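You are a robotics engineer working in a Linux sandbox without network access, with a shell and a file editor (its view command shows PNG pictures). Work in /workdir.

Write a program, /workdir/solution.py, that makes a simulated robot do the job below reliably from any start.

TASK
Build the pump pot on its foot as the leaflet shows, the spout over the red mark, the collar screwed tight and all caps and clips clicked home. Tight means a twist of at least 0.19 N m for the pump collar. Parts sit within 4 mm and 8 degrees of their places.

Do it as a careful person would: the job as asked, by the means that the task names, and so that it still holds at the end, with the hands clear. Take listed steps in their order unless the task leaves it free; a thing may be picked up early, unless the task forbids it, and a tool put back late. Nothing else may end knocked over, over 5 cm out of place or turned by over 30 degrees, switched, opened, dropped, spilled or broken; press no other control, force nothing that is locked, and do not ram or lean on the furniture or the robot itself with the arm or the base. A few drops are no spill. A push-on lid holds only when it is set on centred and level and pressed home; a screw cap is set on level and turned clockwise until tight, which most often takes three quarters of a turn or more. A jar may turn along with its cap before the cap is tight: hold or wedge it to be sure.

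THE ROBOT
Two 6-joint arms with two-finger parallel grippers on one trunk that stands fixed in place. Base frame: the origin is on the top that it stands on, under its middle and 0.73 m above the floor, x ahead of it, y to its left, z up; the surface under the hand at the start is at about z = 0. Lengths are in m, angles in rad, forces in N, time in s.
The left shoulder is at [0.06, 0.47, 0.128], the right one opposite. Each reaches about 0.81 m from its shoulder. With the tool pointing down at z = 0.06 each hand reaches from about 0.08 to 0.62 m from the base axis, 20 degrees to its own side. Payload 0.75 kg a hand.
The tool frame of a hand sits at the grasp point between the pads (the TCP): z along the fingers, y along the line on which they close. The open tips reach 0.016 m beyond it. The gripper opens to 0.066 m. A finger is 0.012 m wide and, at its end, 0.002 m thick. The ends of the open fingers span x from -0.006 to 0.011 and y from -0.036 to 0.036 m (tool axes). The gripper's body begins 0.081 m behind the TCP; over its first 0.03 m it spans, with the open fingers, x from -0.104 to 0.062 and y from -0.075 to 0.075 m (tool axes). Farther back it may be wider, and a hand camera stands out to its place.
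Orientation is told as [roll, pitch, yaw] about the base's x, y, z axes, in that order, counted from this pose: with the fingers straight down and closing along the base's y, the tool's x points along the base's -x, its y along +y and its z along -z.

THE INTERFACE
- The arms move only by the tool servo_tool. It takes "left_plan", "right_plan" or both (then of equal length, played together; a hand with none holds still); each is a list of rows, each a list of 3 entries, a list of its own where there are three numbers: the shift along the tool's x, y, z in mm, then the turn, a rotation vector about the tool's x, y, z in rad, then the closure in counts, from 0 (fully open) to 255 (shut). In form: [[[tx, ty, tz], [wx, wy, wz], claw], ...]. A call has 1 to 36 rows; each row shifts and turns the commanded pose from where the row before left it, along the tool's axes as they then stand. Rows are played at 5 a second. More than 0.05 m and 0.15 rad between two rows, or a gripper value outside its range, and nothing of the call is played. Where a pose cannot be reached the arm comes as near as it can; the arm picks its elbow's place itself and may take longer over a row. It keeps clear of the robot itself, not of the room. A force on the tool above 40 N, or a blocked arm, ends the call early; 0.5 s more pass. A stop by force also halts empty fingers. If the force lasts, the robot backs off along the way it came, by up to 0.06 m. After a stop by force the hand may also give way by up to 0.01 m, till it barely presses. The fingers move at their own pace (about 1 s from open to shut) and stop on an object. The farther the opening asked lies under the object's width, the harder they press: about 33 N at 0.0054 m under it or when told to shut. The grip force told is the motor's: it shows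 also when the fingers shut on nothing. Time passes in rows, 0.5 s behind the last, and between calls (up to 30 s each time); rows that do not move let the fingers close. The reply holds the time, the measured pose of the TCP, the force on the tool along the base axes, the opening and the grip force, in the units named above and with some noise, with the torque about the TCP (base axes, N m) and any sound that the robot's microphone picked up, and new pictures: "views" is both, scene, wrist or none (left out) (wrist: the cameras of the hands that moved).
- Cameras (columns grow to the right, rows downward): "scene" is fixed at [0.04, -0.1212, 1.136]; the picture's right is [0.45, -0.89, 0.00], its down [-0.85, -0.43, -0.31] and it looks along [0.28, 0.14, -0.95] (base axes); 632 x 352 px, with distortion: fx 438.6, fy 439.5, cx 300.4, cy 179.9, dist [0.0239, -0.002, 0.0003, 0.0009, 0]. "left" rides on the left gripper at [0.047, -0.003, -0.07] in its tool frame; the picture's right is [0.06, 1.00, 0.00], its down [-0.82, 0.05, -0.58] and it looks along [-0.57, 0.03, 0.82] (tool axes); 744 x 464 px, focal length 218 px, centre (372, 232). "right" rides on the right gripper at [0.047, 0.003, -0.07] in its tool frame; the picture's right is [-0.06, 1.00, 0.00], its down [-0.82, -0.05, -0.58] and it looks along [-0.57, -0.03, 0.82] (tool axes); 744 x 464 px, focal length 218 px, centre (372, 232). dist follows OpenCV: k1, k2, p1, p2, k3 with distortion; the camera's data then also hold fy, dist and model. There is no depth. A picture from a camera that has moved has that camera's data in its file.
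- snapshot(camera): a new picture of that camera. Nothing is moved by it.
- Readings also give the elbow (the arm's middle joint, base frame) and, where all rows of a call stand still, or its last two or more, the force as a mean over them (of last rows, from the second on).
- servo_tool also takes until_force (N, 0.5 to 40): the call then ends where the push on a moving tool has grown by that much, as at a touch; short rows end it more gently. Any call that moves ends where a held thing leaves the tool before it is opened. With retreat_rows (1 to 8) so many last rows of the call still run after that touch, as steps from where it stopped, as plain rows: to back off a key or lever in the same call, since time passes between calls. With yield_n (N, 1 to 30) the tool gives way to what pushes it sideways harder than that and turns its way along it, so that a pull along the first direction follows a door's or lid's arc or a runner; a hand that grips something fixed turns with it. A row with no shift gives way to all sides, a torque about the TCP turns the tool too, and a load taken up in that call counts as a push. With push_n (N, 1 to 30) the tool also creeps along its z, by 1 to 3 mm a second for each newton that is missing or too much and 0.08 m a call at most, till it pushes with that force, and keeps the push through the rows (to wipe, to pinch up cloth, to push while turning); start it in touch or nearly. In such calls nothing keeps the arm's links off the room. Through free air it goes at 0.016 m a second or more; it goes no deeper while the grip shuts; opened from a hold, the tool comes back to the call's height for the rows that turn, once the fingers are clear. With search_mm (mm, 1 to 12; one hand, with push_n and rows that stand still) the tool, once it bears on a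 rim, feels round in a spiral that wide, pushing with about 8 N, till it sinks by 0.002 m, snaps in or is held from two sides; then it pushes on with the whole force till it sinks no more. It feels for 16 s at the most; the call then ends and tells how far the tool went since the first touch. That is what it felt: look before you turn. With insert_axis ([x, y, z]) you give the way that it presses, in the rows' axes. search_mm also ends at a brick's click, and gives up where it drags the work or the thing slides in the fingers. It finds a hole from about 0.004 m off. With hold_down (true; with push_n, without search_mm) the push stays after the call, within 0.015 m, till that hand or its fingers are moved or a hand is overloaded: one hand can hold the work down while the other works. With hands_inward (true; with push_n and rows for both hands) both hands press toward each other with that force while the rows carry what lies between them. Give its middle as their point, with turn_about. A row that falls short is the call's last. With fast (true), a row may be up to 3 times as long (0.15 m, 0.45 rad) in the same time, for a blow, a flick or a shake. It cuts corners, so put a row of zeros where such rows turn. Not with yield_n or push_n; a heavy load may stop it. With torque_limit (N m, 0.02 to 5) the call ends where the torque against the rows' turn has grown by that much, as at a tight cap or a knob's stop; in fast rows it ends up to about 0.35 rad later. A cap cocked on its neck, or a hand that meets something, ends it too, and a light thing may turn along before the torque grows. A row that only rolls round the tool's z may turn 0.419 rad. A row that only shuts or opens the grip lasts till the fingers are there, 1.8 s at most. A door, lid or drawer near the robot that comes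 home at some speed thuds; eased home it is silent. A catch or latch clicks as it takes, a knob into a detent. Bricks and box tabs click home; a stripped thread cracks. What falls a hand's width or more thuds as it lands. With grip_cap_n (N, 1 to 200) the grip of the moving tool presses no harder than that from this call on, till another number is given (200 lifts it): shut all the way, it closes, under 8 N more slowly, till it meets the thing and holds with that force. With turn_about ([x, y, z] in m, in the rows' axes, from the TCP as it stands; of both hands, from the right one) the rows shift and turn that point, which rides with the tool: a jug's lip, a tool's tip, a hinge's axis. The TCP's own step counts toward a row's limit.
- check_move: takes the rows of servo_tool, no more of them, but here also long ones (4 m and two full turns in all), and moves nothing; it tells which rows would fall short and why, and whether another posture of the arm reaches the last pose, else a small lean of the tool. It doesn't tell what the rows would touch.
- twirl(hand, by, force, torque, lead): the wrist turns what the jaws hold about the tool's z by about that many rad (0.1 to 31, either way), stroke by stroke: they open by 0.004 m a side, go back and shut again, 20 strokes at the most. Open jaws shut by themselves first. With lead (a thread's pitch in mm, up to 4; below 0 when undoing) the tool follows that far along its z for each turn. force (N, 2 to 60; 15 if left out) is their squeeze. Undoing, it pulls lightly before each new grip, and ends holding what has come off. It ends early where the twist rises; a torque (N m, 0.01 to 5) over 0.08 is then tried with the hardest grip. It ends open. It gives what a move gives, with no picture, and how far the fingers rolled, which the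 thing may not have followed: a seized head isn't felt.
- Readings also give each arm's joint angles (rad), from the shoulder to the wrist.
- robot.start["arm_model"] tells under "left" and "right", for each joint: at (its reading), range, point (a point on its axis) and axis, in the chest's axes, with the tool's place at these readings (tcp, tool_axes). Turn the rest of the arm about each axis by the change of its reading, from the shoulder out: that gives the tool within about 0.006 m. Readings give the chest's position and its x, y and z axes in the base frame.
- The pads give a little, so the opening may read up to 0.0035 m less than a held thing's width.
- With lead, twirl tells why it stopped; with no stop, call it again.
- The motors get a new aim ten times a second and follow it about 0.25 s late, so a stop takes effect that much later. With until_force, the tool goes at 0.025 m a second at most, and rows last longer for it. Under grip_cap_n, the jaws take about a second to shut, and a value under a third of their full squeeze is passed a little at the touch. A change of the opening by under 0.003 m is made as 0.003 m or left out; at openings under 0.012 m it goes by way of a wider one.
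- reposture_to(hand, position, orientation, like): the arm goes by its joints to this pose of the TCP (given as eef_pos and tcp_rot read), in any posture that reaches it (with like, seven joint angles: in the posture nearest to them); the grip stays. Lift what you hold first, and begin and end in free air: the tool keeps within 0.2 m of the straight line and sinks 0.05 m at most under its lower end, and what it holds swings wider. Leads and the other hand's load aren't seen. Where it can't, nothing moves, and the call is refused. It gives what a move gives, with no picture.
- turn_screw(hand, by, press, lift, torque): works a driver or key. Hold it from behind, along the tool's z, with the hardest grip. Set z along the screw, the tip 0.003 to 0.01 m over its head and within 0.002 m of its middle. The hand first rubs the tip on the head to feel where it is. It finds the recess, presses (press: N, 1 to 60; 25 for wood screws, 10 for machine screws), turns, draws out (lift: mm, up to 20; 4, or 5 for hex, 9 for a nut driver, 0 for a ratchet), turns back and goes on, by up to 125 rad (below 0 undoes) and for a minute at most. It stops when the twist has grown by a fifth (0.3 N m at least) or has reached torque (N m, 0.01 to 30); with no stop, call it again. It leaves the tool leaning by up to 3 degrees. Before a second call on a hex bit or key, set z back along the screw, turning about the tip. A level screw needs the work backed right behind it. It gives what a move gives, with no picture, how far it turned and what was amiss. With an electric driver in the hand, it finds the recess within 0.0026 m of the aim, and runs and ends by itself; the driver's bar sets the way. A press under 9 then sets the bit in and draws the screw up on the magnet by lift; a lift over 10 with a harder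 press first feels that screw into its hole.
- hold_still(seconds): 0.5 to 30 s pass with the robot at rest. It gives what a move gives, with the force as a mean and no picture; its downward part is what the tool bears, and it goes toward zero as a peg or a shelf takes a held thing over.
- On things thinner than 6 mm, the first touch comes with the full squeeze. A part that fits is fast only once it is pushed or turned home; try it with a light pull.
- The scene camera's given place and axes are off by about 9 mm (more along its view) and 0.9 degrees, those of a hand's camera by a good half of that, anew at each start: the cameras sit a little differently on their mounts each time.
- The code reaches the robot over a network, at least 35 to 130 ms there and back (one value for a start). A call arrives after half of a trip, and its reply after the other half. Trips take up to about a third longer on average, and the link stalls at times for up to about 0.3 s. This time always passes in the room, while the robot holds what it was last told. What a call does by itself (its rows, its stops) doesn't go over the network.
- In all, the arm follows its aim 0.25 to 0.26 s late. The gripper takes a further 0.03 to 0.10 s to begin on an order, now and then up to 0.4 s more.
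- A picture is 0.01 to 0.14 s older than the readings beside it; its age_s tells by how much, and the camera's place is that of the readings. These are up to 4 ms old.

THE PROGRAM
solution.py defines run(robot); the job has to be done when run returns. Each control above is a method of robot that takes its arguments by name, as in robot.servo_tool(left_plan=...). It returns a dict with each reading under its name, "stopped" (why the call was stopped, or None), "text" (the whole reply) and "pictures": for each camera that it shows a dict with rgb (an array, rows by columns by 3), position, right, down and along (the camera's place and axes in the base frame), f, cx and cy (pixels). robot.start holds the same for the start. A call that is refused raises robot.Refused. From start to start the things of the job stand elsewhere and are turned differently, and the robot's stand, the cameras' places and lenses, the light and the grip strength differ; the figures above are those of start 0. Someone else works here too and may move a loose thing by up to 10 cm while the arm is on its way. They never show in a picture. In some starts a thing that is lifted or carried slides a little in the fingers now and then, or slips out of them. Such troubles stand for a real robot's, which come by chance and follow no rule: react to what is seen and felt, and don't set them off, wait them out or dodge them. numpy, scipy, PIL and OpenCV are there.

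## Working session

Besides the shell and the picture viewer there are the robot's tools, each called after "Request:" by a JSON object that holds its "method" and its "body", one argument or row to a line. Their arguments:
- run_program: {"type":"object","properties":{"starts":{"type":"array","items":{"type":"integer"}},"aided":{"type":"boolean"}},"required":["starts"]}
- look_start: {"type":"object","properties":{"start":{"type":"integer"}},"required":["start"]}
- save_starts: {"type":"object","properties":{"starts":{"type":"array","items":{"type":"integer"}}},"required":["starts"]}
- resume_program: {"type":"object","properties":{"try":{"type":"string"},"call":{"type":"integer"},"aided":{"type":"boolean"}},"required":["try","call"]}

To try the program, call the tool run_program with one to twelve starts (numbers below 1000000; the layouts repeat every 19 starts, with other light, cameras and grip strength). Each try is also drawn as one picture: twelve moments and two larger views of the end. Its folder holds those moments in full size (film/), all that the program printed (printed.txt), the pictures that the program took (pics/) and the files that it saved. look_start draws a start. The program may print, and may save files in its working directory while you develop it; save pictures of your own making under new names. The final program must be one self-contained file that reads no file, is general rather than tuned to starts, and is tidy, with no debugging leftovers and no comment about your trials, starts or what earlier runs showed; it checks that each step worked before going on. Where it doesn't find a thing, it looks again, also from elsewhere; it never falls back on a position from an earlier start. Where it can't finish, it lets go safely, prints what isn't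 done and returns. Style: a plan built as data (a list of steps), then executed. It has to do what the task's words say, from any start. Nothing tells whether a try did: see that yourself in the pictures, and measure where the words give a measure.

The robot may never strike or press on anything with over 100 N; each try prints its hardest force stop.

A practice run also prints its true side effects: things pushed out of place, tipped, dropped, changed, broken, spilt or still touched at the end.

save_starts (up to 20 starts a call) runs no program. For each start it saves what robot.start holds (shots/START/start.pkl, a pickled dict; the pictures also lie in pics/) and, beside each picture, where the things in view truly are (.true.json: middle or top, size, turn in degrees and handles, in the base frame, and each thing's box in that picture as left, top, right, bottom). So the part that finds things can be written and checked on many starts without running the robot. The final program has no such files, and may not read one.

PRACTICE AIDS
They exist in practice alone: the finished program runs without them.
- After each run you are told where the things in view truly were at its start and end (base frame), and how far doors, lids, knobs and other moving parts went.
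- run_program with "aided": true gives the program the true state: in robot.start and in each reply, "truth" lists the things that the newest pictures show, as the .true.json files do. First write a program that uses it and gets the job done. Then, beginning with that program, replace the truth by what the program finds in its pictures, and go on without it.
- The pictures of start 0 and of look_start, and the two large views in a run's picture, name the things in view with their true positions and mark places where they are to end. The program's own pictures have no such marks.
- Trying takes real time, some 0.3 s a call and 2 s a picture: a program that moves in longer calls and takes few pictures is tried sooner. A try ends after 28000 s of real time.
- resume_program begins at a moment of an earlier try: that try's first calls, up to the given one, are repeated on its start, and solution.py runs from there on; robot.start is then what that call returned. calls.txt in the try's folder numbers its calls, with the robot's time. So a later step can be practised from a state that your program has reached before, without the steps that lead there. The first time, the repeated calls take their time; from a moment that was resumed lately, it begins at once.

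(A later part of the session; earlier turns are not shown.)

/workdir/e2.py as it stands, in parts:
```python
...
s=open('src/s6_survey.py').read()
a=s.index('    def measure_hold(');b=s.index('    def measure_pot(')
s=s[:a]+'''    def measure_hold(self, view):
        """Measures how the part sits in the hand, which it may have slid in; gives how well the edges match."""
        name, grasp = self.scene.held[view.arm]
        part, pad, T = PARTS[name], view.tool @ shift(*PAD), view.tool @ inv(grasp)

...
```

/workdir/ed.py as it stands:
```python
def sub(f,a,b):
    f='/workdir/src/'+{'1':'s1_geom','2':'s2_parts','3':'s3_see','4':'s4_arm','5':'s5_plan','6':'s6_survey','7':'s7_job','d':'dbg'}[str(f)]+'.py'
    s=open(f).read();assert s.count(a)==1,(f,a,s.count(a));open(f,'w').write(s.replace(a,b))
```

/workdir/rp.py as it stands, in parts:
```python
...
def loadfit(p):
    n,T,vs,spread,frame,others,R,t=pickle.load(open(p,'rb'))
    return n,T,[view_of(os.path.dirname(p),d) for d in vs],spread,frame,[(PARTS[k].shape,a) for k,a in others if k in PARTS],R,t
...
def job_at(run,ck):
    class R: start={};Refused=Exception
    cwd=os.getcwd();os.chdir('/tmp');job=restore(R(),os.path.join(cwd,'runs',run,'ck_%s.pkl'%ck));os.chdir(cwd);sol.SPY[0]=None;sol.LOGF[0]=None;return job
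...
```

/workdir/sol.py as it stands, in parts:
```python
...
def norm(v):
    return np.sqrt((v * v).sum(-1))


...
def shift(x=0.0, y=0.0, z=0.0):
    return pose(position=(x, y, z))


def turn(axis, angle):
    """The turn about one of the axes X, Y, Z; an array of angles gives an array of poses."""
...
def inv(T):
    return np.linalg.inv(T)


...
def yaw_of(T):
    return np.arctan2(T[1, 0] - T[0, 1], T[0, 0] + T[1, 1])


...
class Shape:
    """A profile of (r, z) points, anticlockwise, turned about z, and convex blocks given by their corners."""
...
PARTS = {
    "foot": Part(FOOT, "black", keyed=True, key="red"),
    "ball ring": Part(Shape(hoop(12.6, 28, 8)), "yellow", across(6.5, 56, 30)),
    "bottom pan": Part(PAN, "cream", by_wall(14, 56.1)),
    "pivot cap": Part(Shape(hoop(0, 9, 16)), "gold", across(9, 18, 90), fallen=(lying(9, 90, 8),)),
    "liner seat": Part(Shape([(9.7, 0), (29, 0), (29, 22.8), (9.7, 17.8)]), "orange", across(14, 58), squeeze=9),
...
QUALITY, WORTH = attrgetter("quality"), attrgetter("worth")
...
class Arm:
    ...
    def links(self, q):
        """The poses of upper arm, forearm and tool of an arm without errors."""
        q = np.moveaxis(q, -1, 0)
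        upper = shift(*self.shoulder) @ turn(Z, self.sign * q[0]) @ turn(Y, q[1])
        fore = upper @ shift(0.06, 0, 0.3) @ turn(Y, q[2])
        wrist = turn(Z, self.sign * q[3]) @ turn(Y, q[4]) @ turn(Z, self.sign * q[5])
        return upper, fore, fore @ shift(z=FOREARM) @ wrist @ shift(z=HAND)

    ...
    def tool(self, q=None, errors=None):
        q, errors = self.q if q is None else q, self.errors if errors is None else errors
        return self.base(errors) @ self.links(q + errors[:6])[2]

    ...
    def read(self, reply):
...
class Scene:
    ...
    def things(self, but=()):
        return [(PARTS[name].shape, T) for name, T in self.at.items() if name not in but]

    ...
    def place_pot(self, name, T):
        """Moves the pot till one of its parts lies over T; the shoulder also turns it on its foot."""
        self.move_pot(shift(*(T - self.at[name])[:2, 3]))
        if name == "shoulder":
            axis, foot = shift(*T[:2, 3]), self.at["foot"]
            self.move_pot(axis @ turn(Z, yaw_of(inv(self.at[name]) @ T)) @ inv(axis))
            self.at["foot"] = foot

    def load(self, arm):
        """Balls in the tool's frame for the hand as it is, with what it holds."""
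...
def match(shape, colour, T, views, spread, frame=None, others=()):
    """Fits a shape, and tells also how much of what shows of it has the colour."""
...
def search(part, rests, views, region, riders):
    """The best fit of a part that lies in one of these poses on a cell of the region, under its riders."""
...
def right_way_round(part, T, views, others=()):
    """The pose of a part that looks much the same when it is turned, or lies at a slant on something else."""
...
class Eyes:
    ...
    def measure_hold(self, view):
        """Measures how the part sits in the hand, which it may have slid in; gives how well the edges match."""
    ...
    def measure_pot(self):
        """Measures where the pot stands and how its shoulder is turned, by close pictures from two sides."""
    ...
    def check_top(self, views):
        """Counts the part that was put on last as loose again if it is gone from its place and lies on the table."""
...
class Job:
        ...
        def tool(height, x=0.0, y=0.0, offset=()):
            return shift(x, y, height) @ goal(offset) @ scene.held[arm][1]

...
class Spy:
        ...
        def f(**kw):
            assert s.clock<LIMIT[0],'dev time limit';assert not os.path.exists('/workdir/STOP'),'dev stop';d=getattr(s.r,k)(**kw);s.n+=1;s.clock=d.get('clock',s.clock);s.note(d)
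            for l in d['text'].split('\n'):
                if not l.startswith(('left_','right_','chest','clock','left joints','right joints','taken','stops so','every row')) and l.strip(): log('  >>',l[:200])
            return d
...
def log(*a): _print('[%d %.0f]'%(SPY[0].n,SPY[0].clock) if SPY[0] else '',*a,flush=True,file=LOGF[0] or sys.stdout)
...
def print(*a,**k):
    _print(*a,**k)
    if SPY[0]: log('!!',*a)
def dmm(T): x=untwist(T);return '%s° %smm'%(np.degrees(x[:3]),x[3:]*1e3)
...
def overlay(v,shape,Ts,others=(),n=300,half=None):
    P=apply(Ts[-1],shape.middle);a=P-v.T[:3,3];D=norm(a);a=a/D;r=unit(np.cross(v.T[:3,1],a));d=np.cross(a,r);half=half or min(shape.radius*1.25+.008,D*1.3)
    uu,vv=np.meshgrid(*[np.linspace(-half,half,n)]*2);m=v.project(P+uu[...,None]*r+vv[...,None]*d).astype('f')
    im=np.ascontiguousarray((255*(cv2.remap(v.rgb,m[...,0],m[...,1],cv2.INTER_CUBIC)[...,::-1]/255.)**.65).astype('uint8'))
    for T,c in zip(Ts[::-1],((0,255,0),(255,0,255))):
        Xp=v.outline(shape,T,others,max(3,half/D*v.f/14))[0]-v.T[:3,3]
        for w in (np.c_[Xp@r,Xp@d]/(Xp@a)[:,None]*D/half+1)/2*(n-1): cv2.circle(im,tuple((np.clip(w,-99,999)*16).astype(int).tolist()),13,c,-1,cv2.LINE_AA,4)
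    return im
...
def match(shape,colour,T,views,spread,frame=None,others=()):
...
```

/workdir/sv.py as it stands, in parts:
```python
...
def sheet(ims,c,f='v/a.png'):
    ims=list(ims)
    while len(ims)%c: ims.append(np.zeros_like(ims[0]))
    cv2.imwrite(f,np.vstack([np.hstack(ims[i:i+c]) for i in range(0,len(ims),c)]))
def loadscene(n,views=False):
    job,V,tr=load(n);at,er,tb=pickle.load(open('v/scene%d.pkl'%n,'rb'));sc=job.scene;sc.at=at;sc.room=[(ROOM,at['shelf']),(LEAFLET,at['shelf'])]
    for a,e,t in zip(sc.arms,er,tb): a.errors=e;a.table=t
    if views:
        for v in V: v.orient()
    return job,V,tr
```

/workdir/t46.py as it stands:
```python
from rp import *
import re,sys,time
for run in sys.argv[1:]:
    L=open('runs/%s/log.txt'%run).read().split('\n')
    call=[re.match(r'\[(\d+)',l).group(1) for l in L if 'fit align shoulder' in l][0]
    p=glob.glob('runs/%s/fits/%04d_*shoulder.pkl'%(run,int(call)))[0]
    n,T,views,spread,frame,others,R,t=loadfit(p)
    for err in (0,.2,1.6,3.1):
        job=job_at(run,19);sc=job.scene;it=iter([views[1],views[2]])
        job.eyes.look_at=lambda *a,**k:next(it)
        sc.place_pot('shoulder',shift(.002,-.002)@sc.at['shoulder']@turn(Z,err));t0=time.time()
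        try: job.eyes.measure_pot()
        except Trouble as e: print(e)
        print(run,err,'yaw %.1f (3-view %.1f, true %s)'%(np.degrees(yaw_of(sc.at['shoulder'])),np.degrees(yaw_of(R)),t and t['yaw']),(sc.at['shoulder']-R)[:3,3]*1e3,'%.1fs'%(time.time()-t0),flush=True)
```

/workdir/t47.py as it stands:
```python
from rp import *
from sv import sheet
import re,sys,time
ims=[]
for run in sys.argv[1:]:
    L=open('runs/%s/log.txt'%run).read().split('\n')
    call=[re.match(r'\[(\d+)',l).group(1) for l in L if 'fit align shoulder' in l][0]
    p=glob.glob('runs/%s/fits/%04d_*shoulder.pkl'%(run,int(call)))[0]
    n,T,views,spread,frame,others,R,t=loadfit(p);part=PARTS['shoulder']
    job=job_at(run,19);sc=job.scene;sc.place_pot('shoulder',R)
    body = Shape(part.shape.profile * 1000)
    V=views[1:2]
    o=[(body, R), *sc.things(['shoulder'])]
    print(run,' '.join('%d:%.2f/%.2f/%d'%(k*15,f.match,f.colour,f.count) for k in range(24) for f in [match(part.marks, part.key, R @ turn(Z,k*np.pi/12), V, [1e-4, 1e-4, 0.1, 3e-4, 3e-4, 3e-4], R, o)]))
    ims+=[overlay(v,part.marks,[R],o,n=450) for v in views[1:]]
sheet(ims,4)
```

View /workdir/v/a.png

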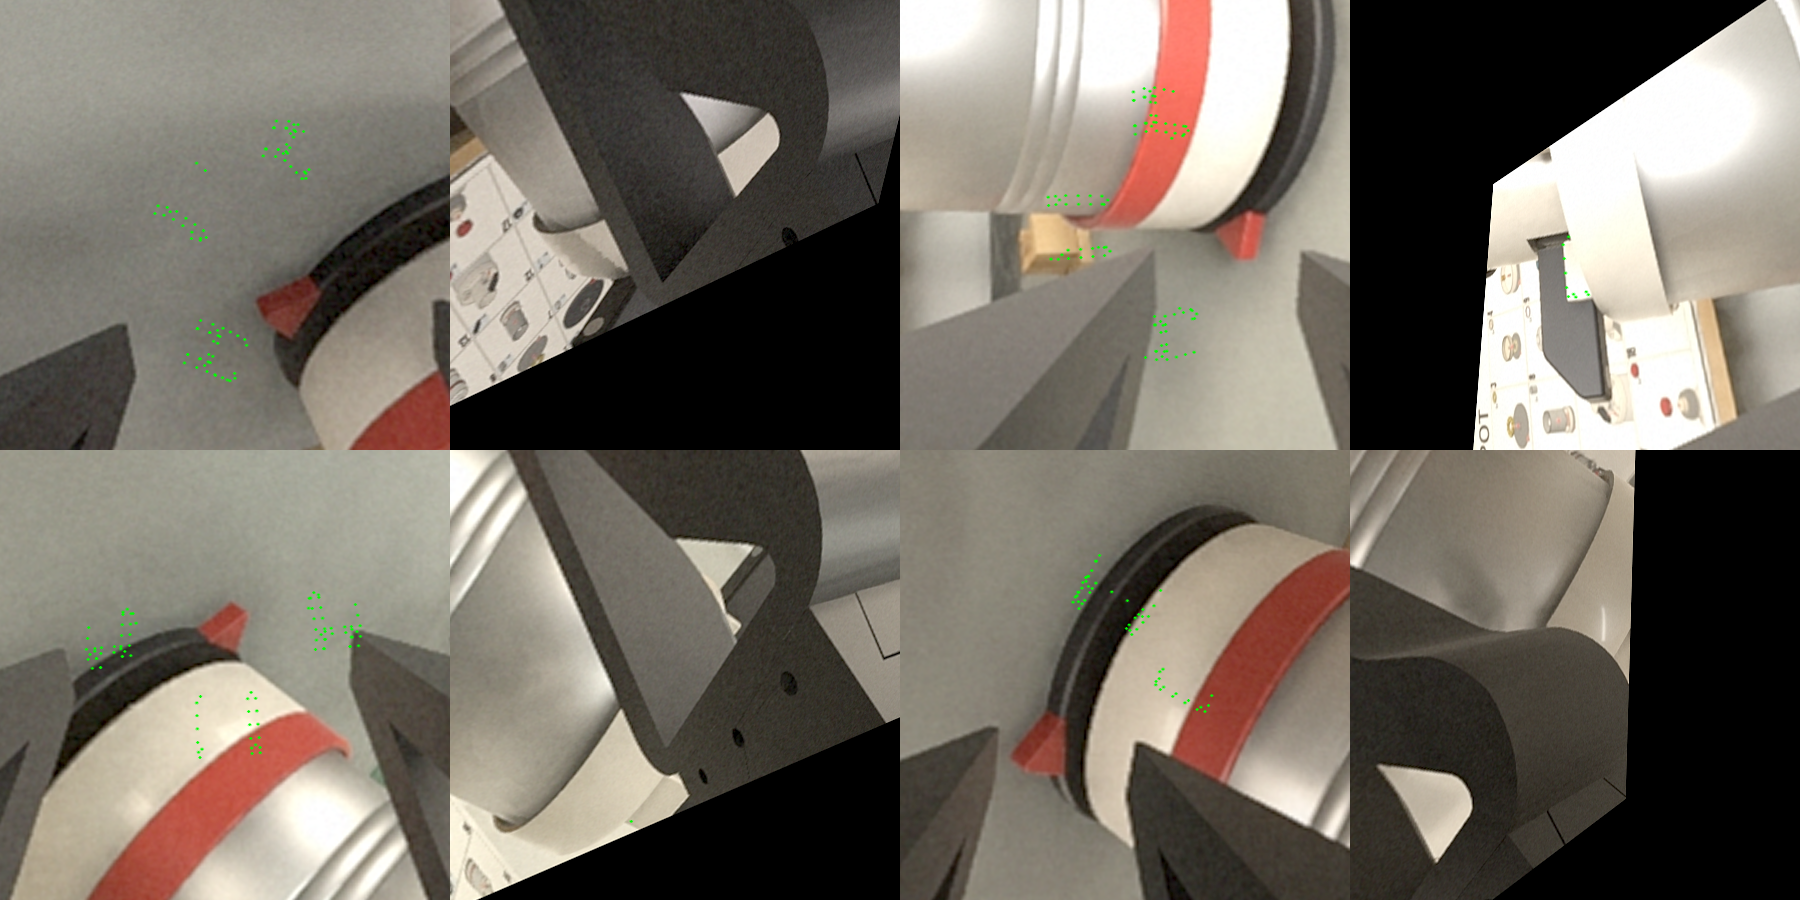

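```bash
cd /workdir; export OMP_NUM_THREADS=1
sed -i 's/iter(\[views\[1\],views\[2\]\])/iter([views[0],copy(views[0])])/' t46.py; sed -i 's/V=views\[1:2\]/V=views[:1]/; s/for v in views\[1:\]\]/for v in views[:1]]/' t47.py
(python t46.py 039_start57 039_start59 039_start61 > v/k1.txt 2>&1 &); python t46.py 039_start67 039_start69 039_start71 > v/k2.txt 2>&1; sleep 2; cat v/k1.txt v/k2.txt; python t47.py 039_start59 039_start61 039_start67 039_start71 039_start57 039_start69
```

```text
the pot is not where it was
039_start57 0 yaw -88.7 (3-view -90.0, true -90.0) [ 4.  -0.4  0.1] 0.1s
the pot is not where it was
039_start57 0.2 yaw -77.3 (3-view -90.0, true -90.0) [ 4.  -0.4  0.1] 0.1s
the pot is not where it was
039_start57 1.6 yaw 3.0 (3-view -90.0, true -90.0) [ 4.  -0.4  0.1] 0.1s
the pot is not where it was
039_start57 3.1 yaw 88.9 (3-view -90.0, true -90.0) [ 4.  -0.4  0.1] 0.1s
the pot is not where it was
039_start59 0 yaw -60.6 (3-view -12.4, true -12.0) [ 0.2 -1.8 -0.2] 1.4s
the pot is not where it was
039_start59 0.2 yaw 107.5 (3-view -12.4, true -12.0) [ 0.4 -1.4 -0.2] 1.4s
039_start59 1.6 yaw 119.5 (3-view -12.4, true -12.0) [ 0.6 -1.1 -0.2] 1.6s
the pot is not where it was
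039_start59 3.1 yaw -61.2 (3-view -12.4, true -12.0) [ 1.3 -0.1 -0.2] 1.7s
the pot is not where it was
039_start61 0 yaw -173.5 (3-view -173.1, true -174.0) [-0.5 -3.8 -0.2] 0.3s
the pot is not where it was
039_start61 0.2 yaw -162.0 (3-view -173.1, true -174.0) [-0.6 -3.9 -0.2] 0.2s
the pot is not where it was
039_start61 1.6 yaw -81.8 (3-view -173.1, true -174.0) [-1.  -4.7 -0.2] 0.2s
the pot is not where it was
039_start61 3.1 yaw 4.2 (3-view -173.1, true -174.0) [-1.  -4.6 -0.2] 0.2s
the pot is not where it was
039_start67 0 yaw -117.3 (3-view -91.5, true -90.0) [ 2.9 -1.9  0.1] 0.9s
the pot is not where it was
039_start67 0.2 yaw 179.7 (3-view -91.5, true -90.0) [ 3.3 -2.   0.1] 0.8s
the pot is not where it was
039_start67 1.6 yaw -117.0 (3-view -91.5, true -90.0) [ 2.9 -1.8  0.1] 0.9s
the pot is not where it was
039_start67 3.1 yaw -175.0 (3-view -91.5, true -90.0) [ 2.4 -1.6  0.1] 0.8s
the pot is not where it was
039_start69 0 yaw -172.8 (3-view -173.4, true -173.0) [ 6.8 -4.4 -0.1] 0.3s
the pot is not where it was
039_start69 0.2 yaw -161.3 (3-view -173.4, true -173.0) [ 1.8 -2.6 -0.1] 0.3s
the pot is not where it was
039_start69 1.6 yaw -81.1 (3-view -173.4, true -173.0) [ 7.3 -4.8 -0.1] 0.3s
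the pot is not where it was
039_start69 3.1 yaw 4.8 (3-view -173.4, true -173.0) [ 6.8 -4.5 -0.1] 0.3s
the pot is not where it was
039_start71 0 yaw -83.9 (3-view -84.8, true -85.0) [2.9 0.1 0.3] 0.8s
the pot is not where it was
039_start71 0.2 yaw -72.5 (3-view -84.8, true -85.0) [ 3.2 -0.1  0.3] 0.7s
the pot is not where it was
039_start71 1.6 yaw 7.8 (3-view -84.8, true -85.0) [2.2 1.8 0.3] 0.7s
the pot is not where it was
039_start71 3.1 yaw 93.8 (3-view -84.8, true -85.0) [3.4 0.3 0.3] 0.7s
039_start59 0:0.07/0.17/7 15:0.41/0.40/11 30:0.40/0.41/22 45:0.39/0.43/22 60:0.37/0.24/14 75:0.00/0.13/0 90:0.00/0.04/0 105:0.33/0.35/8 120:0.36/0.50/24 135:0.41/0.46/23 150:0.36/0.30/23 165:0.35/0.30/19 180:0.00/0.08/0 195:0.00/0.00/0 210:0.00/0.00/0 225:0.00/0.00/0 240:0.00/0.00/0 255:0.00/0.00/0 270:0.00/0.04/0 285:0.32/0.37/9 300:0.38/0.51/25 315:0.37/0.50/29 330:0.37/0.29/22 345:0.38/0.32/22
039_start61 0:0.00/0.00/0 15:0.00/0.00/0 30:0.00/0.00/0 45:0.00/0.00/0 60:0.00/0.00/0 75:0.00/0.00/0 90:0.00/0.00/0 105:0.00/0.00/0 120:0.00/0.00/0 135:0.00/0.00/0 150:0.00/0.00/0 165:0.00/0.00/0 180:0.00/0.00/0 195:0.00/0.00/0 210:0.00/0.00/0 225:0.00/0.00/0 240:0.00/0.00/0 255:0.00/0.00/0 270:0.00/0.00/0 285:0.00/0.00/0 300:0.00/0.00/0 315:0.00/0.00/0 330:0.00/0.00/0 345:0.00/0.00/0
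039_start67 0:0.00/0.21/0 15:0.00/0.00/0 30:0.00/0.00/0 45:0.00/0.00/0 60:0.00/0.11/0 75:0.00/0.06/0 90:0.14/0.36/11 105:0.00/0.00/0 120:0.00/0.00/0 135:0.00/0.00/0 150:0.00/0.00/0 165:0.00/0.00/0 180:0.00/0.00/0 195:0.00/0.00/0 210:0.00/0.00/0 225:0.00/0.00/0 240:0.00/0.11/0 255:0.00/0.16/0 270:0.16/0.42/13 285:0.00/0.00/0 300:0.00/0.00/0 315:0.00/0.00/0 330:0.14/0.32/8 345:0.00/0.06/0
039_start71 0:0.00/0.00/0 15:0.00/0.00/0 30:0.00/0.00/0 45:0.00/0.00/0 60:0.00/0.00/0 75:0.00/0.00/0 90:0.00/0.00/0 105:0.00/0.00/0 120:0.00/0.00/0 135:0.00/0.00/0 150:0.00/0.00/0 165:0.00/0.00/0 180:0.00/0.00/0 195:0.00/0.00/0 210:0.00/0.00/0 225:0.00/0.00/0 240:0.00/0.00/0 255:0.00/0.00/0 270:0.00/0.00/0 285:0.00/0.00/0 300:0.00/0.00/0 315:0.00/0.00/0 330:0.00/0.00/0 345:0.00/0.00/0
039_start57 0:0.00/0.00/0 15:0.00/0.00/0 30:0.00/0.00/0 45:0.00/0.00/0 60:0.00/0.00/0 75:0.00/0.00/0 90:0.00/0.00/0 105:0.00/0.00/0 120:0.00/0.00/0 135:0.00/0.00/0 150:0.00/0.00/0 165:0.00/0.00/0 180:0.00/0.00/0 195:0.00/0.00/0 210:0.00/0.00/0 225:0.00/0.00/0 240:0.00/0.00/0 255:0.00/0.00/0 270:0.00/0.00/0 285:0.00/0.00/0 300:0.00/0.00/0 315:0.00/0.00/0 330:0.00/0.00/0 345:0.00/0.00/0
039_start69 0:0.00/0.00/0 15:0.00/0.12/0 30:0.40/0.19/8 45:0.66/0.19/13 60:0.00/0.09/0 75:0.00/0.04/0 90:0.00/0.00/0 105:0.00/0.00/0 120:0.00/0.00/0 135:0.00/0.00/0 150:0.00/0.00/0 165:0.00/0.00/0 180:0.00/0.00/0 195:0.00/0.11/0 210:0.37/0.13/7 225:0.74/0.09/4 240:0.00/0.11/0 255:0.00/0.04/0 270:0.00/0.00/0 285:0.00/0.00/0 300:0.00/0.09/0 315:0.00/0.14/0 330:0.45/0.23/9 345:0.00/0.09/0
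```

View /workdir/v/a.png

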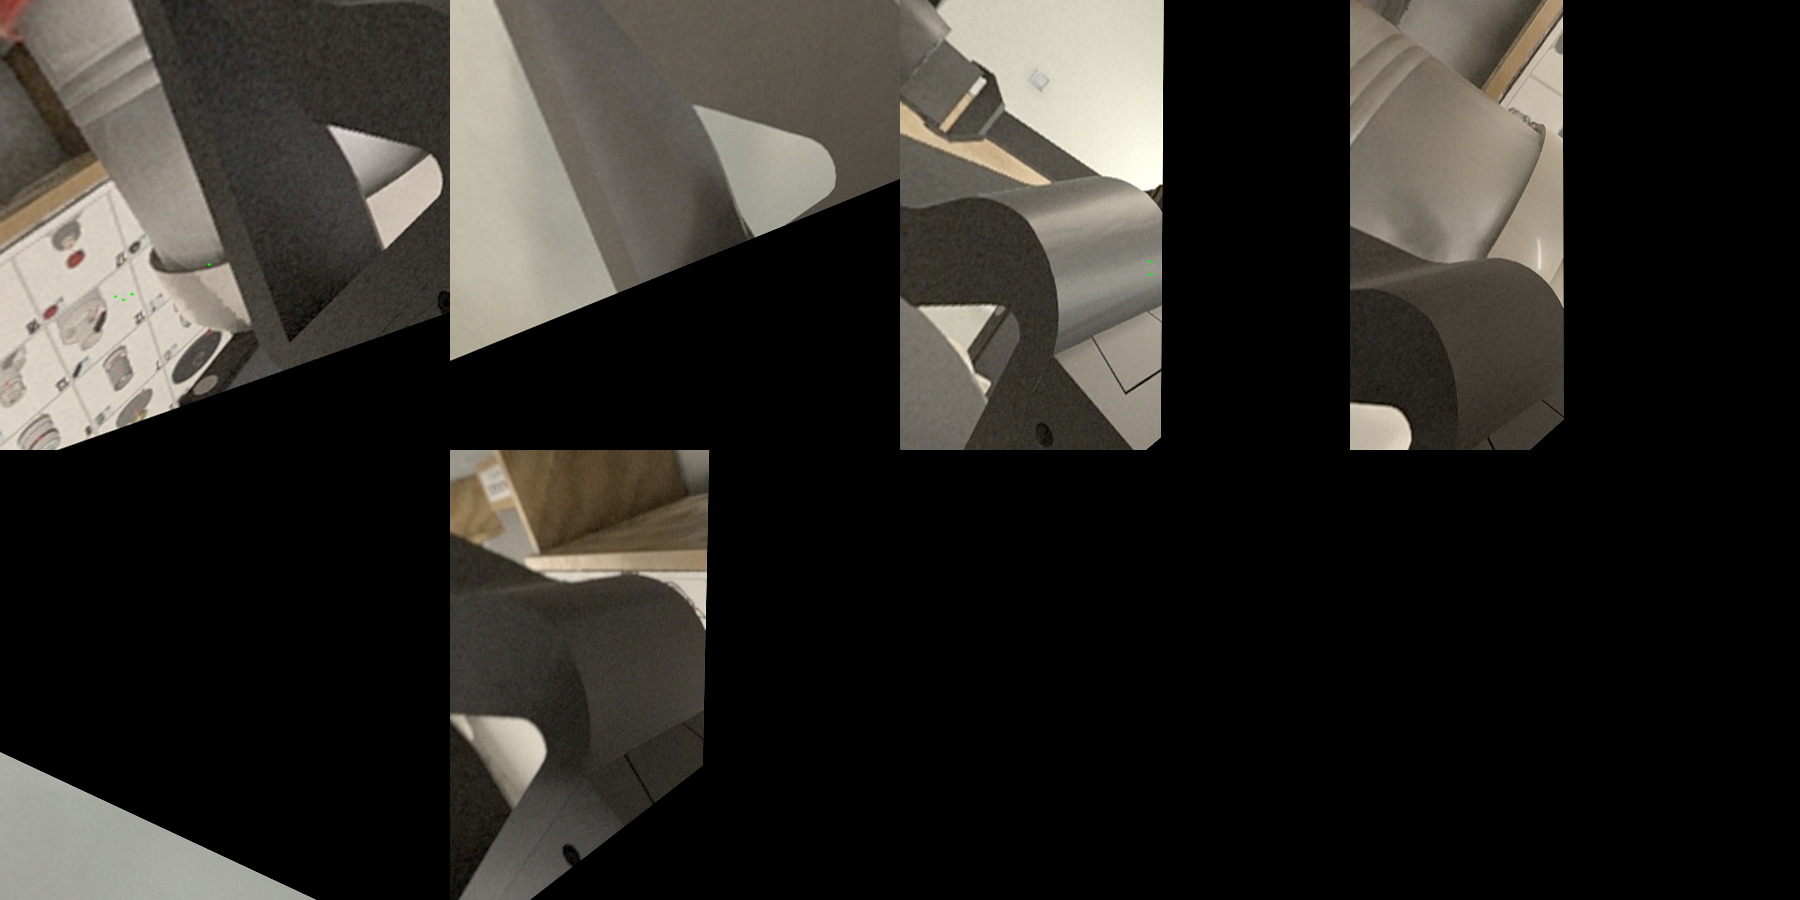

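```bash
cd /workdir; export OMP_NUM_THREADS=1
python - <<'E'
from ed import sub
sub('d',"v.tag='%04d'%SPY[0].n+'_%d'%FITS[0];","v.tag='%04d'%SPY[0].n+'_%d_%d'%(FITS[0],id(v)%9973);")
E
cat src/s[0-9]*.py src/dbg.py > sol.py
cat > t46.py <<'E'
from rp import *
from sv import sheet
import re,sys,time
def fixviews(run,views):
    P=[(p[:-5],np.array(json.load(open(p))['position'])) for p in sorted(glob.glob('runs/%s/pics/*.json'%run),key=lambda p:int(os.path.basename(p).split('_')[0]))[-14:]]
    for v in views:
        c=(v.arm.links(v.q)[2]@v.arm.mount)[:3,3];p=min(P,key=lambda e:norm(e[1]-c))[0];v.rgb=cv2.imread(p+'.png')[...,::-1].copy();v.shades=None
ims=[]
for run in sys.argv[2:]:
    L=open('runs/%s/log.txt'%run).read().split('\n')
    call=[re.match(r'\[(\d+)',l).group(1) for l in L if 'fit align shoulder' in l][-1]
    p=glob.glob('runs/%s/fits/%04d_*shoulder.pkl'%(run,int(call)))[0]
    n,T,views,spread,frame,others,R,t=loadfit(p);fixviews(run,views);part=PARTS['shoulder']
    job=job_at(run,20);sc=job.scene;sc.place_pot('shoulder',R);o=[(Shape(part.shape.profile * 1000), R), *sc.things(['shoulder'])]
    print(run,' '.join('%d:%.2f/%.2f/%d'%(k*15,f.match,f.colour,f.count) for k in range(24) for f in [match(part.marks, part.key, R @ turn(Z,k*np.pi/12), views[1:2], [1e-4, 1e-4, 0.1, 3e-4, 3e-4, 3e-4], R, o)]))
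    ims.append(overlay(views[1],part.marks,[R],o,n=450))
    for err in (0,.2,1.6,3.1):
        job=job_at(run,20);sc=job.scene;it=iter([views[1],copy(views[1])])
        job.eyes.look_at=lambda *a,**k:next(it)
        sc.place_pot('shoulder',shift(.002,-.002)@R@turn(Z,err));t0=time.time()
        try: job.eyes.measure_pot()
        except Trouble as e: print(e)
        print(run,err,'yaw %.1f (3-view %.1f, true %s)'%(np.degrees(yaw_of(sc.at['shoulder'])),np.degrees(yaw_of(R)),t and t['yaw']),(sc.at['shoulder']-R)[:3,3]*1e3,'%.1fs'%(time.time()-t0),flush=True)
sheet(ims,3,sys.argv[1])
E
(python t46.py v/b.png 039_start57 039_start59 039_start61 > v/k1.txt 2>&1 &); python t46.py v/c.png 039_start67 039_start69 039_start71 > v/k2.txt 2>&1; sleep 4; cat v/k1.txt v/k2.txt; python -c "
import cv2,numpy as np;cv2.imwrite('v/a.png',np.vstack([cv2.imread('v/b.png'),cv2.imread('v/c.png')]))"
```

```text
039_start57 0:0.72/0.79/85 15:0.72/0.79/85 30:0.39/0.84/110 45:0.35/0.79/136 60:0.32/0.59/134 75:0.24/0.48/122 90:0.32/0.44/174 105:0.36/0.52/176 120:0.34/0.54/178 135:0.29/0.84/165 150:0.36/0.74/124 165:0.53/0.58/103 180:0.54/0.58/103 195:0.31/0.58/83 210:0.33/0.68/101 225:0.39/0.63/88 240:0.28/0.43/72 255:0.23/0.23/72 270:0.29/0.31/112 285:0.35/0.37/116 300:0.38/0.64/103 315:0.34/0.81/87 330:0.40/0.75/76 345:0.40/0.75/76
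039_start57 0 yaw -90.0 (3-view -90.0, true -90.0) [-0.4 -1.7  0. ] 2.9s
039_start57 0.2 yaw -90.0 (3-view -90.0, true -90.0) [-0.3 -0.8  0. ] 2.5s
039_start57 1.6 yaw -90.1 (3-view -90.0, true -90.0) [-0.3 -1.   0. ] 2.3s
039_start57 3.1 yaw -90.0 (3-view -90.0, true -90.0) [-0.3 -1.2  0. ] 2.6s
039_start59 0:0.71/0.86/132 15:0.69/0.86/132 30:0.38/0.85/156 45:0.28/0.84/166 60:0.27/0.73/125 75:0.37/0.83/89 90:0.57/0.75/78 105:0.46/0.77/83 120:0.35/0.82/98 135:0.32/0.82/98 150:0.35/0.81/107 165:0.43/0.79/85 180:0.71/0.84/97 195:0.46/0.83/107 210:0.45/0.82/108 225:0.30/0.78/105 240:0.31/0.65/87 255:0.39/0.74/60 270:0.52/0.76/73 285:0.45/0.81/81 300:0.43/0.81/80 315:0.31/0.88/120 330:0.30/0.87/141 345:0.71/0.86/132
039_start59 0 yaw 167.9 (3-view -12.4, true -12.0) [ 0.2 -0.6  0. ] 2.6s
039_start59 0.2 yaw 168.0 (3-view -12.4, true -12.0) [ 0.1 -0.4  0. ] 2.5s
039_start59 1.6 yaw 168.1 (3-view -12.4, true -12.0) [ 0.1 -0.3  0. ] 2.5s
039_start59 3.1 yaw 168.0 (3-view -12.4, true -12.0) [ 0.1 -0.3  0. ] 2.8s
039_start61 0:0.66/0.64/91 15:0.34/0.48/39 30:0.31/0.64/74 45:0.33/0.69/109 60:0.33/0.69/109 75:0.55/0.55/69 90:0.55/0.56/68 105:0.59/0.28/18 120:0.47/0.38/34 135:0.34/0.64/73 150:0.38/0.66/81 165:0.67/0.56/59 180:0.66/0.57/56 195:0.28/0.43/32 210:0.32/0.55/46 225:0.31/0.71/92 240:0.34/0.70/92 255:0.52/0.61/61 270:0.51/0.53/57 285:0.34/0.42/26 300:0.37/0.48/49 315:0.32/0.71/136 330:0.36/0.73/148 345:0.66/0.64/91
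039_start61 0 yaw 8.9 (3-view -171.7, true -172.0) [-0.1  0.8  0. ] 2.4s
039_start61 0.2 yaw 8.9 (3-view -171.7, true -172.0) [-0.1  0.8  0. ] 2.4s
039_start61 1.6 yaw -171.7 (3-view -171.7, true -172.0) [-0.2  0.8  0. ] 2.4s
039_start61 3.1 yaw 8.9 (3-view -171.7, true -172.0) [-0.1  0.8  0. ] 2.7s
039_start67 0:0.66/0.83/150 15:0.48/0.74/78 30:0.41/0.67/67 45:0.34/0.65/76 60:0.47/0.78/78 75:0.45/0.78/75 90:0.49/0.80/75 105:0.33/0.71/46 120:0.40/0.68/51 135:0.54/0.63/41 150:0.51/0.74/63 165:0.49/0.79/85 180:0.64/0.79/101 195:0.54/0.70/60 210:0.47/0.55/42 225:0.39/0.58/82 240:0.48/0.76/57 255:0.47/0.74/63 270:0.56/0.72/72 285:0.43/0.67/41 300:0.44/0.67/44 315:0.53/0.67/44 330:0.49/0.78/99 345:0.67/0.83/150
039_start67 0 yaw -90.9 (3-view -91.5, true -90.0) [-1.4  0.4  0. ] 2.7s
039_start67 0.2 yaw -90.9 (3-view -91.5, true -90.0) [-1.4  0.4  0. ] 2.3s
039_start67 1.6 yaw -90.9 (3-view -91.5, true -90.0) [-1.3  0.4  0. ] 2.3s
039_start67 3.1 yaw -90.9 (3-view -91.5, true -90.0) [-1.3  0.4  0. ] 2.4s
039_start69 0:0.71/0.84/105 15:0.75/0.84/106 30:0.39/0.83/87 45:0.32/0.80/89 60:0.25/0.83/91 75:0.24/0.85/101 90:0.31/0.89/126 105:0.30/0.87/139 120:0.30/0.87/139 135:0.28/0.83/144 150:0.34/0.75/152 165:0.37/0.75/150 180:0.52/0.88/153 195:0.52/0.88/153 210:0.28/0.89/126 225:0.25/0.89/120 240:0.27/0.84/107 255:0.26/0.83/104 270:0.35/0.83/114 285:0.25/0.82/88 300:0.33/0.75/90 315:0.32/0.75/89 330:0.43/0.66/97 345:0.62/0.84/103
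039_start69 0 yaw -173.0 (3-view -173.4, true -173.0) [-0.4 -0.8  0. ] 2.7s
039_start69 0.2 yaw -173.0 (3-view -173.4, true -173.0) [-0.5 -0.9  0. ] 2.4s
039_start69 1.6 yaw -173.1 (3-view -173.4, true -173.0) [-0.4 -0.7  0. ] 2.5s
039_start69 3.1 yaw -173.0 (3-view -173.4, true -173.0) [-0.4 -0.8  0. ] 2.6s
039_start71 0:0.67/0.84/87 15:0.67/0.84/87 30:0.31/0.87/105 45:0.30/0.89/130 60:0.13/0.87/141 75:0.25/0.82/176 90:0.26/0.80/168 105:0.26/0.81/168 120:0.21/0.77/209 135:0.17/0.78/196 150:0.21/0.89/131 165:0.21/0.89/129 180:0.41/0.87/112 195:0.41/0.87/112 210:0.23/0.81/102 225:0.23/0.81/113 240:0.09/0.76/99 255:0.10/0.77/77 270:0.21/0.75/114 285:0.20/0.72/120 300:0.21/0.71/137 315:0.20/0.72/134 330:0.31/0.81/80 345:0.32/0.81/78
039_start71 0 yaw -84.3 (3-view -84.8, true -85.0) [ 0.  -0.9  0. ] 2.7s
039_start71 0.2 yaw -84.3 (3-view -84.8, true -85.0) [ 0.  -0.8  0. ] 2.7s
039_start71 1.6 yaw -84.3 (3-view -84.8, true -85.0) [ 0.  -0.8  0. ] 2.8s
039_start71 3.1 yaw -84.3 (3-view -84.8, true -85.0) [ 0.  -0.8  0. ] 3.1s
```

View /workdir/v/a.png

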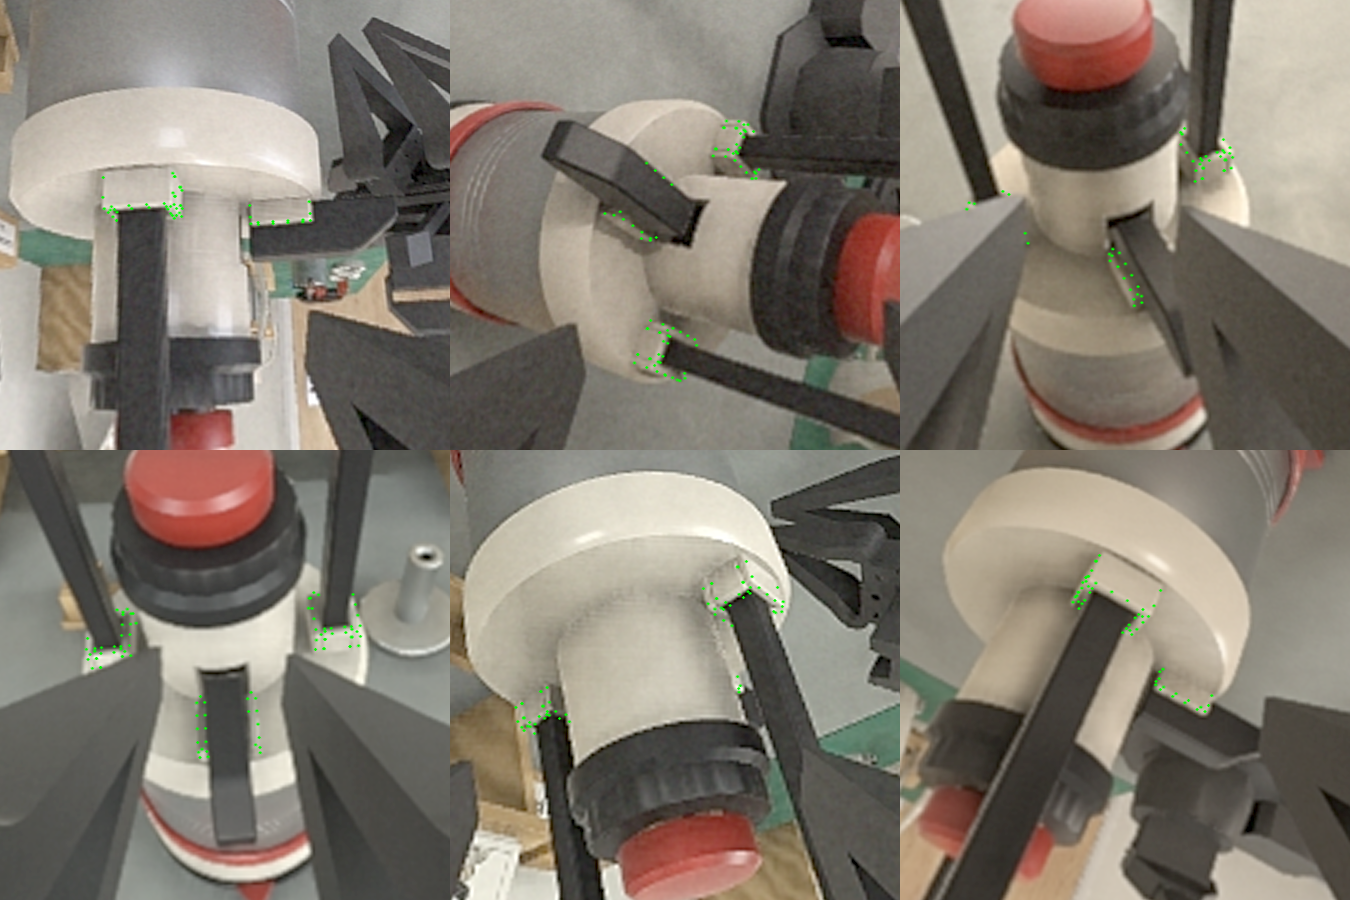

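```bash
cd /workdir; export OMP_NUM_THREADS=1
python - <<'E'
from ed import sub
sub(6,'''                for spun in turn(Z, np.arange(24) * np.pi / 12)]
    elif part.keyed:''','''                for spun in turn(Z, np.arange(24) * np.pi / 12)]
        chance = min(0.6 * max(fits, key=QUALITY).quality, 0.3)
        return max(fits, key=lambda one: (one.quality - chance) * one.count * (10 + one.T[:2, 0] @ T[:2, 0])).T
    if part.keyed:''')
E
cat src/s[0-9]*.py src/dbg.py > sol.py
sed -i 's/for err in (0,.2,1.6,3.1)/for err in (0,1.6,3.1)/; s/^    print(run,. .\.join.*$//' t46.py
cat > t48.py <<'E'
from sv import *
for n in map(int,sys.argv[1:]):
    job,V,tr=loadscene(n,True);sc=job.scene;out=[]
    for name in ('foot','shoulder'):
        for err in (1.7,3.1):
            T=right_way_round(PARTS[name],sc.at[name]@turn(Z,err),V,sc.things([name]));out.append('%s %.0f'%(name[0],np.degrees(yaw_of(inv(sc.at[name])@T))))
    print(n,out,flush=True)
E
(python t46.py v/b.png 039_start57 039_start59 039_start61 039_start67 039_start69 039_start71 > v/k1.txt 2>&1; python t48.py 0 1 2 3 4 5 >> v/k1.txt 2>&1 )& timeout 250 python t48.py 6 7 8 9 10 11 12 13 14 15 16 17 18 > v/k2.txt 2>&1; wait; cat v/k1.txt v/k2.txt
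```

```text
039_start57 0 yaw -90.0 (3-view -90.0, true -90.0) [-0.4 -1.7  0. ] 2.6s
039_start57 1.6 yaw -90.0 (3-view -90.0, true -90.0) [0.1 0.6 0. ] 2.4s
039_start57 3.1 yaw -90.0 (3-view -90.0, true -90.0) [-0.4 -1.7  0. ] 2.5s
039_start59 0 yaw -12.5 (3-view -12.4, true -12.0) [ 0.3 -1.4  0. ] 3.2s
039_start59 1.6 yaw -12.5 (3-view -12.4, true -12.0) [ 0.3 -1.4  0. ] 3.0s
039_start59 3.1 yaw 168.0 (3-view -12.4, true -12.0) [ 0.1 -0.3  0. ] 2.9s
039_start61 0 yaw -171.7 (3-view -171.7, true -172.0) [-0.1  0.8  0. ] 3.0s
039_start61 1.6 yaw -171.7 (3-view -171.7, true -172.0) [-0.2  0.8  0. ] 2.9s
039_start61 3.1 yaw 8.9 (3-view -171.7, true -172.0) [-0.1  0.8  0. ] 2.8s
039_start67 0 yaw -90.9 (3-view -91.5, true -90.0) [-1.4  0.4  0. ] 2.9s
039_start67 1.6 yaw -90.9 (3-view -91.5, true -90.0) [-1.3  0.4  0. ] 2.9s
039_start67 3.1 yaw -90.9 (3-view -91.5, true -90.0) [-1.3  0.4  0. ] 3.1s
039_start69 0 yaw -173.1 (3-view -173.4, true -173.0) [-0.4 -0.7  0. ] 3.1s
039_start69 1.6 yaw -173.1 (3-view -173.4, true -173.0) [-0.4 -0.7  0. ] 2.8s
039_start69 3.1 yaw -173.1 (3-view -173.4, true -173.0) [-0.4 -0.7  0. ] 3.1s
039_start71 0 yaw -84.3 (3-view -84.8, true -85.0) [ 0.  -0.9  0. ] 2.9s
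039_start71 1.6 yaw -84.3 (3-view -84.8, true -85.0) [ 0.  -0.8  0. ] 3.0s
039_start71 3.1 yaw -84.3 (3-view -84.8, true -85.0) [ 0.  -0.8  0. ] 2.7s
0 ['f 0', 'f 0', 's -0', 's -0']
1 ['f 0', 'f 0', 's 0', 's -0']
2 ['f -0', 'f -0', 's 0', 's 0']
3 ['f -0', 'f -0', 's -0', 's -0']
4 ['f -0', 'f -0', 's -0', 's -0']
5 ['f -0', 'f -0', 's 0', 's 0']
6 ['f 0', 'f 0', 's 0', 's 0']
7 ['f -0', 'f -0', 's 0', 's 0']
8 ['f 0', 'f 0', 's -0', 's -0']
9 ['f -0', 'f -0', 's 0', 's 0']
10 ['f -0', 'f -0', 's 0', 's 0']
11 ['f 0', 'f 0', 's -0', 's -0']
12 ['f -0', 'f 0', 's 0', 's 0']
13 ['f 0', 'f 0', 's -0', 's -0']
14 ['f 0', 'f 0', 's -0', 's -0']
15 ['f -0', 'f 0', 's 0', 's 0']
16 ['f 0', 'f 0', 's -0', 's 0']
17 ['f -0', 'f -0', 's 0', 's 0']
18 ['f 0', 'f -0', 's -0', 's -0']
```

```bash
cd /workdir; export OMP_NUM_THREADS=1
cat > t49.py <<'E'
from rp import *
import re,sys,time
for run in sys.argv[1:]:
    L=open('runs/%s/log.txt'%run).read().split('\n');step=0;seen=set()
    for l in L:
        m=re.search(r'===== (\d+)',l)
        if m: step=int(m.group(1))
        m=re.match(r'\[(\d+) \d+\] fit (take|sight) (.*) hand m',l)
        if m and m.group(1) not in seen and sum(s==step for s in seen if type(s)==int)==0:
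            seen|={m.group(1),step};p=sorted(glob.glob('runs/%s/fits/%04d_*%s.pkl'%(run,int(m.group(1)),m.group(3).replace(' ',''))))[0]
            n,T,views,spread,frame,others,R,t=loadfit(p);v=views[0];job=job_at(run,step-1);sc=job.scene;sc.at.pop(n,0);sc.held={v.arm:(n,inv(T)@v.tool)}
            t0=time.time();mt=job.eyes.measure_hold(v);N=v.tool@inv(sc.held[v.arm][1])
            print(run[-2:],m.group(2),'%-13s'%n,'m%.2f'%mt,'vs old',dmm(inv(frame)@N@inv(R)@frame),'%.1fs'%(time.time()-t0),flush=True)
E
python t49.py 039_start57 > v/k1.txt 2>&1 & python t49.py 039_start70 039_start69 > v/k2.txt 2>&1; wait; cat v/k1.txt v/k2.txt
cat > t50.py <<'E'
from rp import *
import time
run='039_start57'
for ck in (2,5,9,13,16):
    job=job_at(run,ck);sc=job.scene
    p=sorted(glob.glob('runs/%s/fits/*_%s.pkl'%(run,sc.pot[-1].replace(' ',''))))
    p=[q for q in p if int(os.path.basename(q)[:4])<=pickle.load(open('runs/%s/ck_%d.pkl'%(run,ck),'rb'))['n']][-1]
    v=loadfit(p)[2][-1:];n=sc.pot[-1];job.eyes.find_again=lambda n:print('find again',n)
    T=sc.at[n];job.eyes.check_top(v);print(ck,n,sc.pot[-1],sc.doubts,norm(T-sc.at[n]).max())
E
python t50.py
```

```text
57 take ball ring     m0.78 vs old [0. 0. 0.]° [ 0. -0. -0.]mm 0.1s
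57 take bottom pan    m0.61 vs old [0. 0. 0.]° [-0. -0. -0.]mm 0.3s
57 take pivot cap     m0.89 vs old [-0. -0.  0.]° [ 0.  0. -0.]mm 0.1s
57 take liner seat    m0.75 vs old [ 0. -0.  0.]° [-0. -0.  0.]mm 0.1s
57 take glass liner   m0.55 vs old [-0. -0.  0.]° [ 0.  0. -0.]mm 0.2s
57 take steel jacket  m0.63 vs old [0.6 0.1 0.4]° [-1.2  0.2  0.9]mm 0.1s
57 take trim band     m0.75 vs old [15.1 -7.3  1.5]° [ 1.  -0.6 -0.9]mm 4.3s
57 take neck seal     m0.70 vs old [-0. -0. -0.]° [ 0.  0. -0.]mm 0.2s
57 take shoulder      m0.61 vs old [-0.2  0.6  0. ]° [-0.4 -0.2  0.2]mm 0.4s
57 take riser tube    m0.85 vs old [-0.  0. -0.]° [-0. -0.  0.]mm 0.1s
57 take spout         m0.82 vs old [ 0. -0.  0.]° [-0. -0. -0.]mm 0.1s
57 take bellows       m0.80 vs old [ 0.  0. -0.]° [-0. -0. -0.]mm 0.2s
57 take spring        m0.72 vs old [ 0.2 -1.8 -0.1]° [-0.3  0.  -0.4]mm 0.1s
57 take push plate    m0.66 vs old [ 0.  0. -0.]° [ 0.  0. -0.]mm 0.1s
57 take collar        m0.80 vs old [-0.  0. -0.]° [-0. -0. -0.]mm 0.2s
57 take press cap     m0.82 vs old [ 0. -0.  0.]° [-0. -0.  0.]mm 0.1s
57 take handle        m0.67 vs old [-0.1 -1.1 -0. ]° [0.6 0.  1. ]mm 0.1s
70 take ball ring     m0.70 vs old [-0. -0.  0.]° [-0.  0.  0.]mm 0.2s
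70 take bottom pan    m0.66 vs old [-0.  0. -0.]° [-0.  0. -0.]mm 0.3s
70 take pivot cap     m0.87 vs old [-0. -0.  0.]° [-0. -0.  0.]mm 0.1s
70 take liner seat    m0.81 vs old [-0. -0.  0.]° [-0.  0.  0.]mm 0.1s
70 take glass liner   m0.56 vs old [-0.  0.  0.]° [-0. -0.  0.]mm 0.2s
70 take steel jacket  m0.74 vs old [-0.4 -0.3  0.1]° [ 0.1 -0.3  0. ]mm 0.1s
70 take trim band     m0.73 vs old [-0.  0.  0.]° [ 0. -0.  0.]mm 0.2s
70 take neck seal     m0.71 vs old [ 0. -0. -0.]° [-0. -0.  0.]mm 0.1s
69 take ball ring     m0.60 vs old [ 0. -0. -0.]° [-0. -0.  0.]mm 0.2s
69 take bottom pan    m0.49 vs old [ 0. -0. -0.]° [ 0.  0. -0.]mm 5.5s
69 take pivot cap     m0.78 vs old [ 0. -0. -0.]° [ 0.  0. -0.]mm 0.1s
69 take liner seat    m0.66 vs old [-0. -0. -0.]° [-0. -0.  0.]mm 0.1s
69 take glass liner   m0.40 vs old [-0.  0.  0.]° [ 0. -0. -0.]mm 3.6s
69 take steel jacket  m0.59 vs old [-0. -0. -0.]° [ 0.  0. -0.]mm 0.2s
69 take trim band     m0.58 vs old [ 0.  0. -0.]° [0. 0. 0.]mm 0.2s
69 take neck seal     m0.56 vs old [0. 0. 0.]° [-0.  0.  0.]mm 0.2s
69 take shoulder      m0.69 vs old [ 0. -0.  0.]° [ 0.   0.1 -0. ]mm 0.4s
69 take riser tube    m0.87 vs old [-0.  0. -0.]° [-0.  0.  0.]mm 0.1s
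69 take spout         m0.65 vs old [0.  0.1 0. ]° [ 0. -0. -0.]mm 0.1s
69 take bellows       m0.87 vs old [-0.  0. -0.]° [-0. -0.  0.]mm 0.2s
69 take spring        m0.58 vs old [-0.  0.  0.]° [ 0. -0. -0.]mm 0.1s
69 take push plate    m0.76 vs old [-0.  0.  0.]° [-0. -0.  0.]mm 0.1s
69 take collar        m0.77 vs old [ 0.  0. -0.]° [ 0.  0. -0.]mm 0.2s
69 take press cap     m0.77 vs old [-0.  0.  0.]° [ 0.  0. -0.]mm 0.1s
69 take handle        m0.49 vs old [ 0.3 -0.4 -0.1]° [0.4 0.  0.4]mm 0.1s
2 bottom pan bottom pan set() 0.0
5 glass liner glass liner set() 0.0
9 neck seal neck seal set() 0.0
13 bellows bellows set() 0.0
16 collar collar set() 0.0
```

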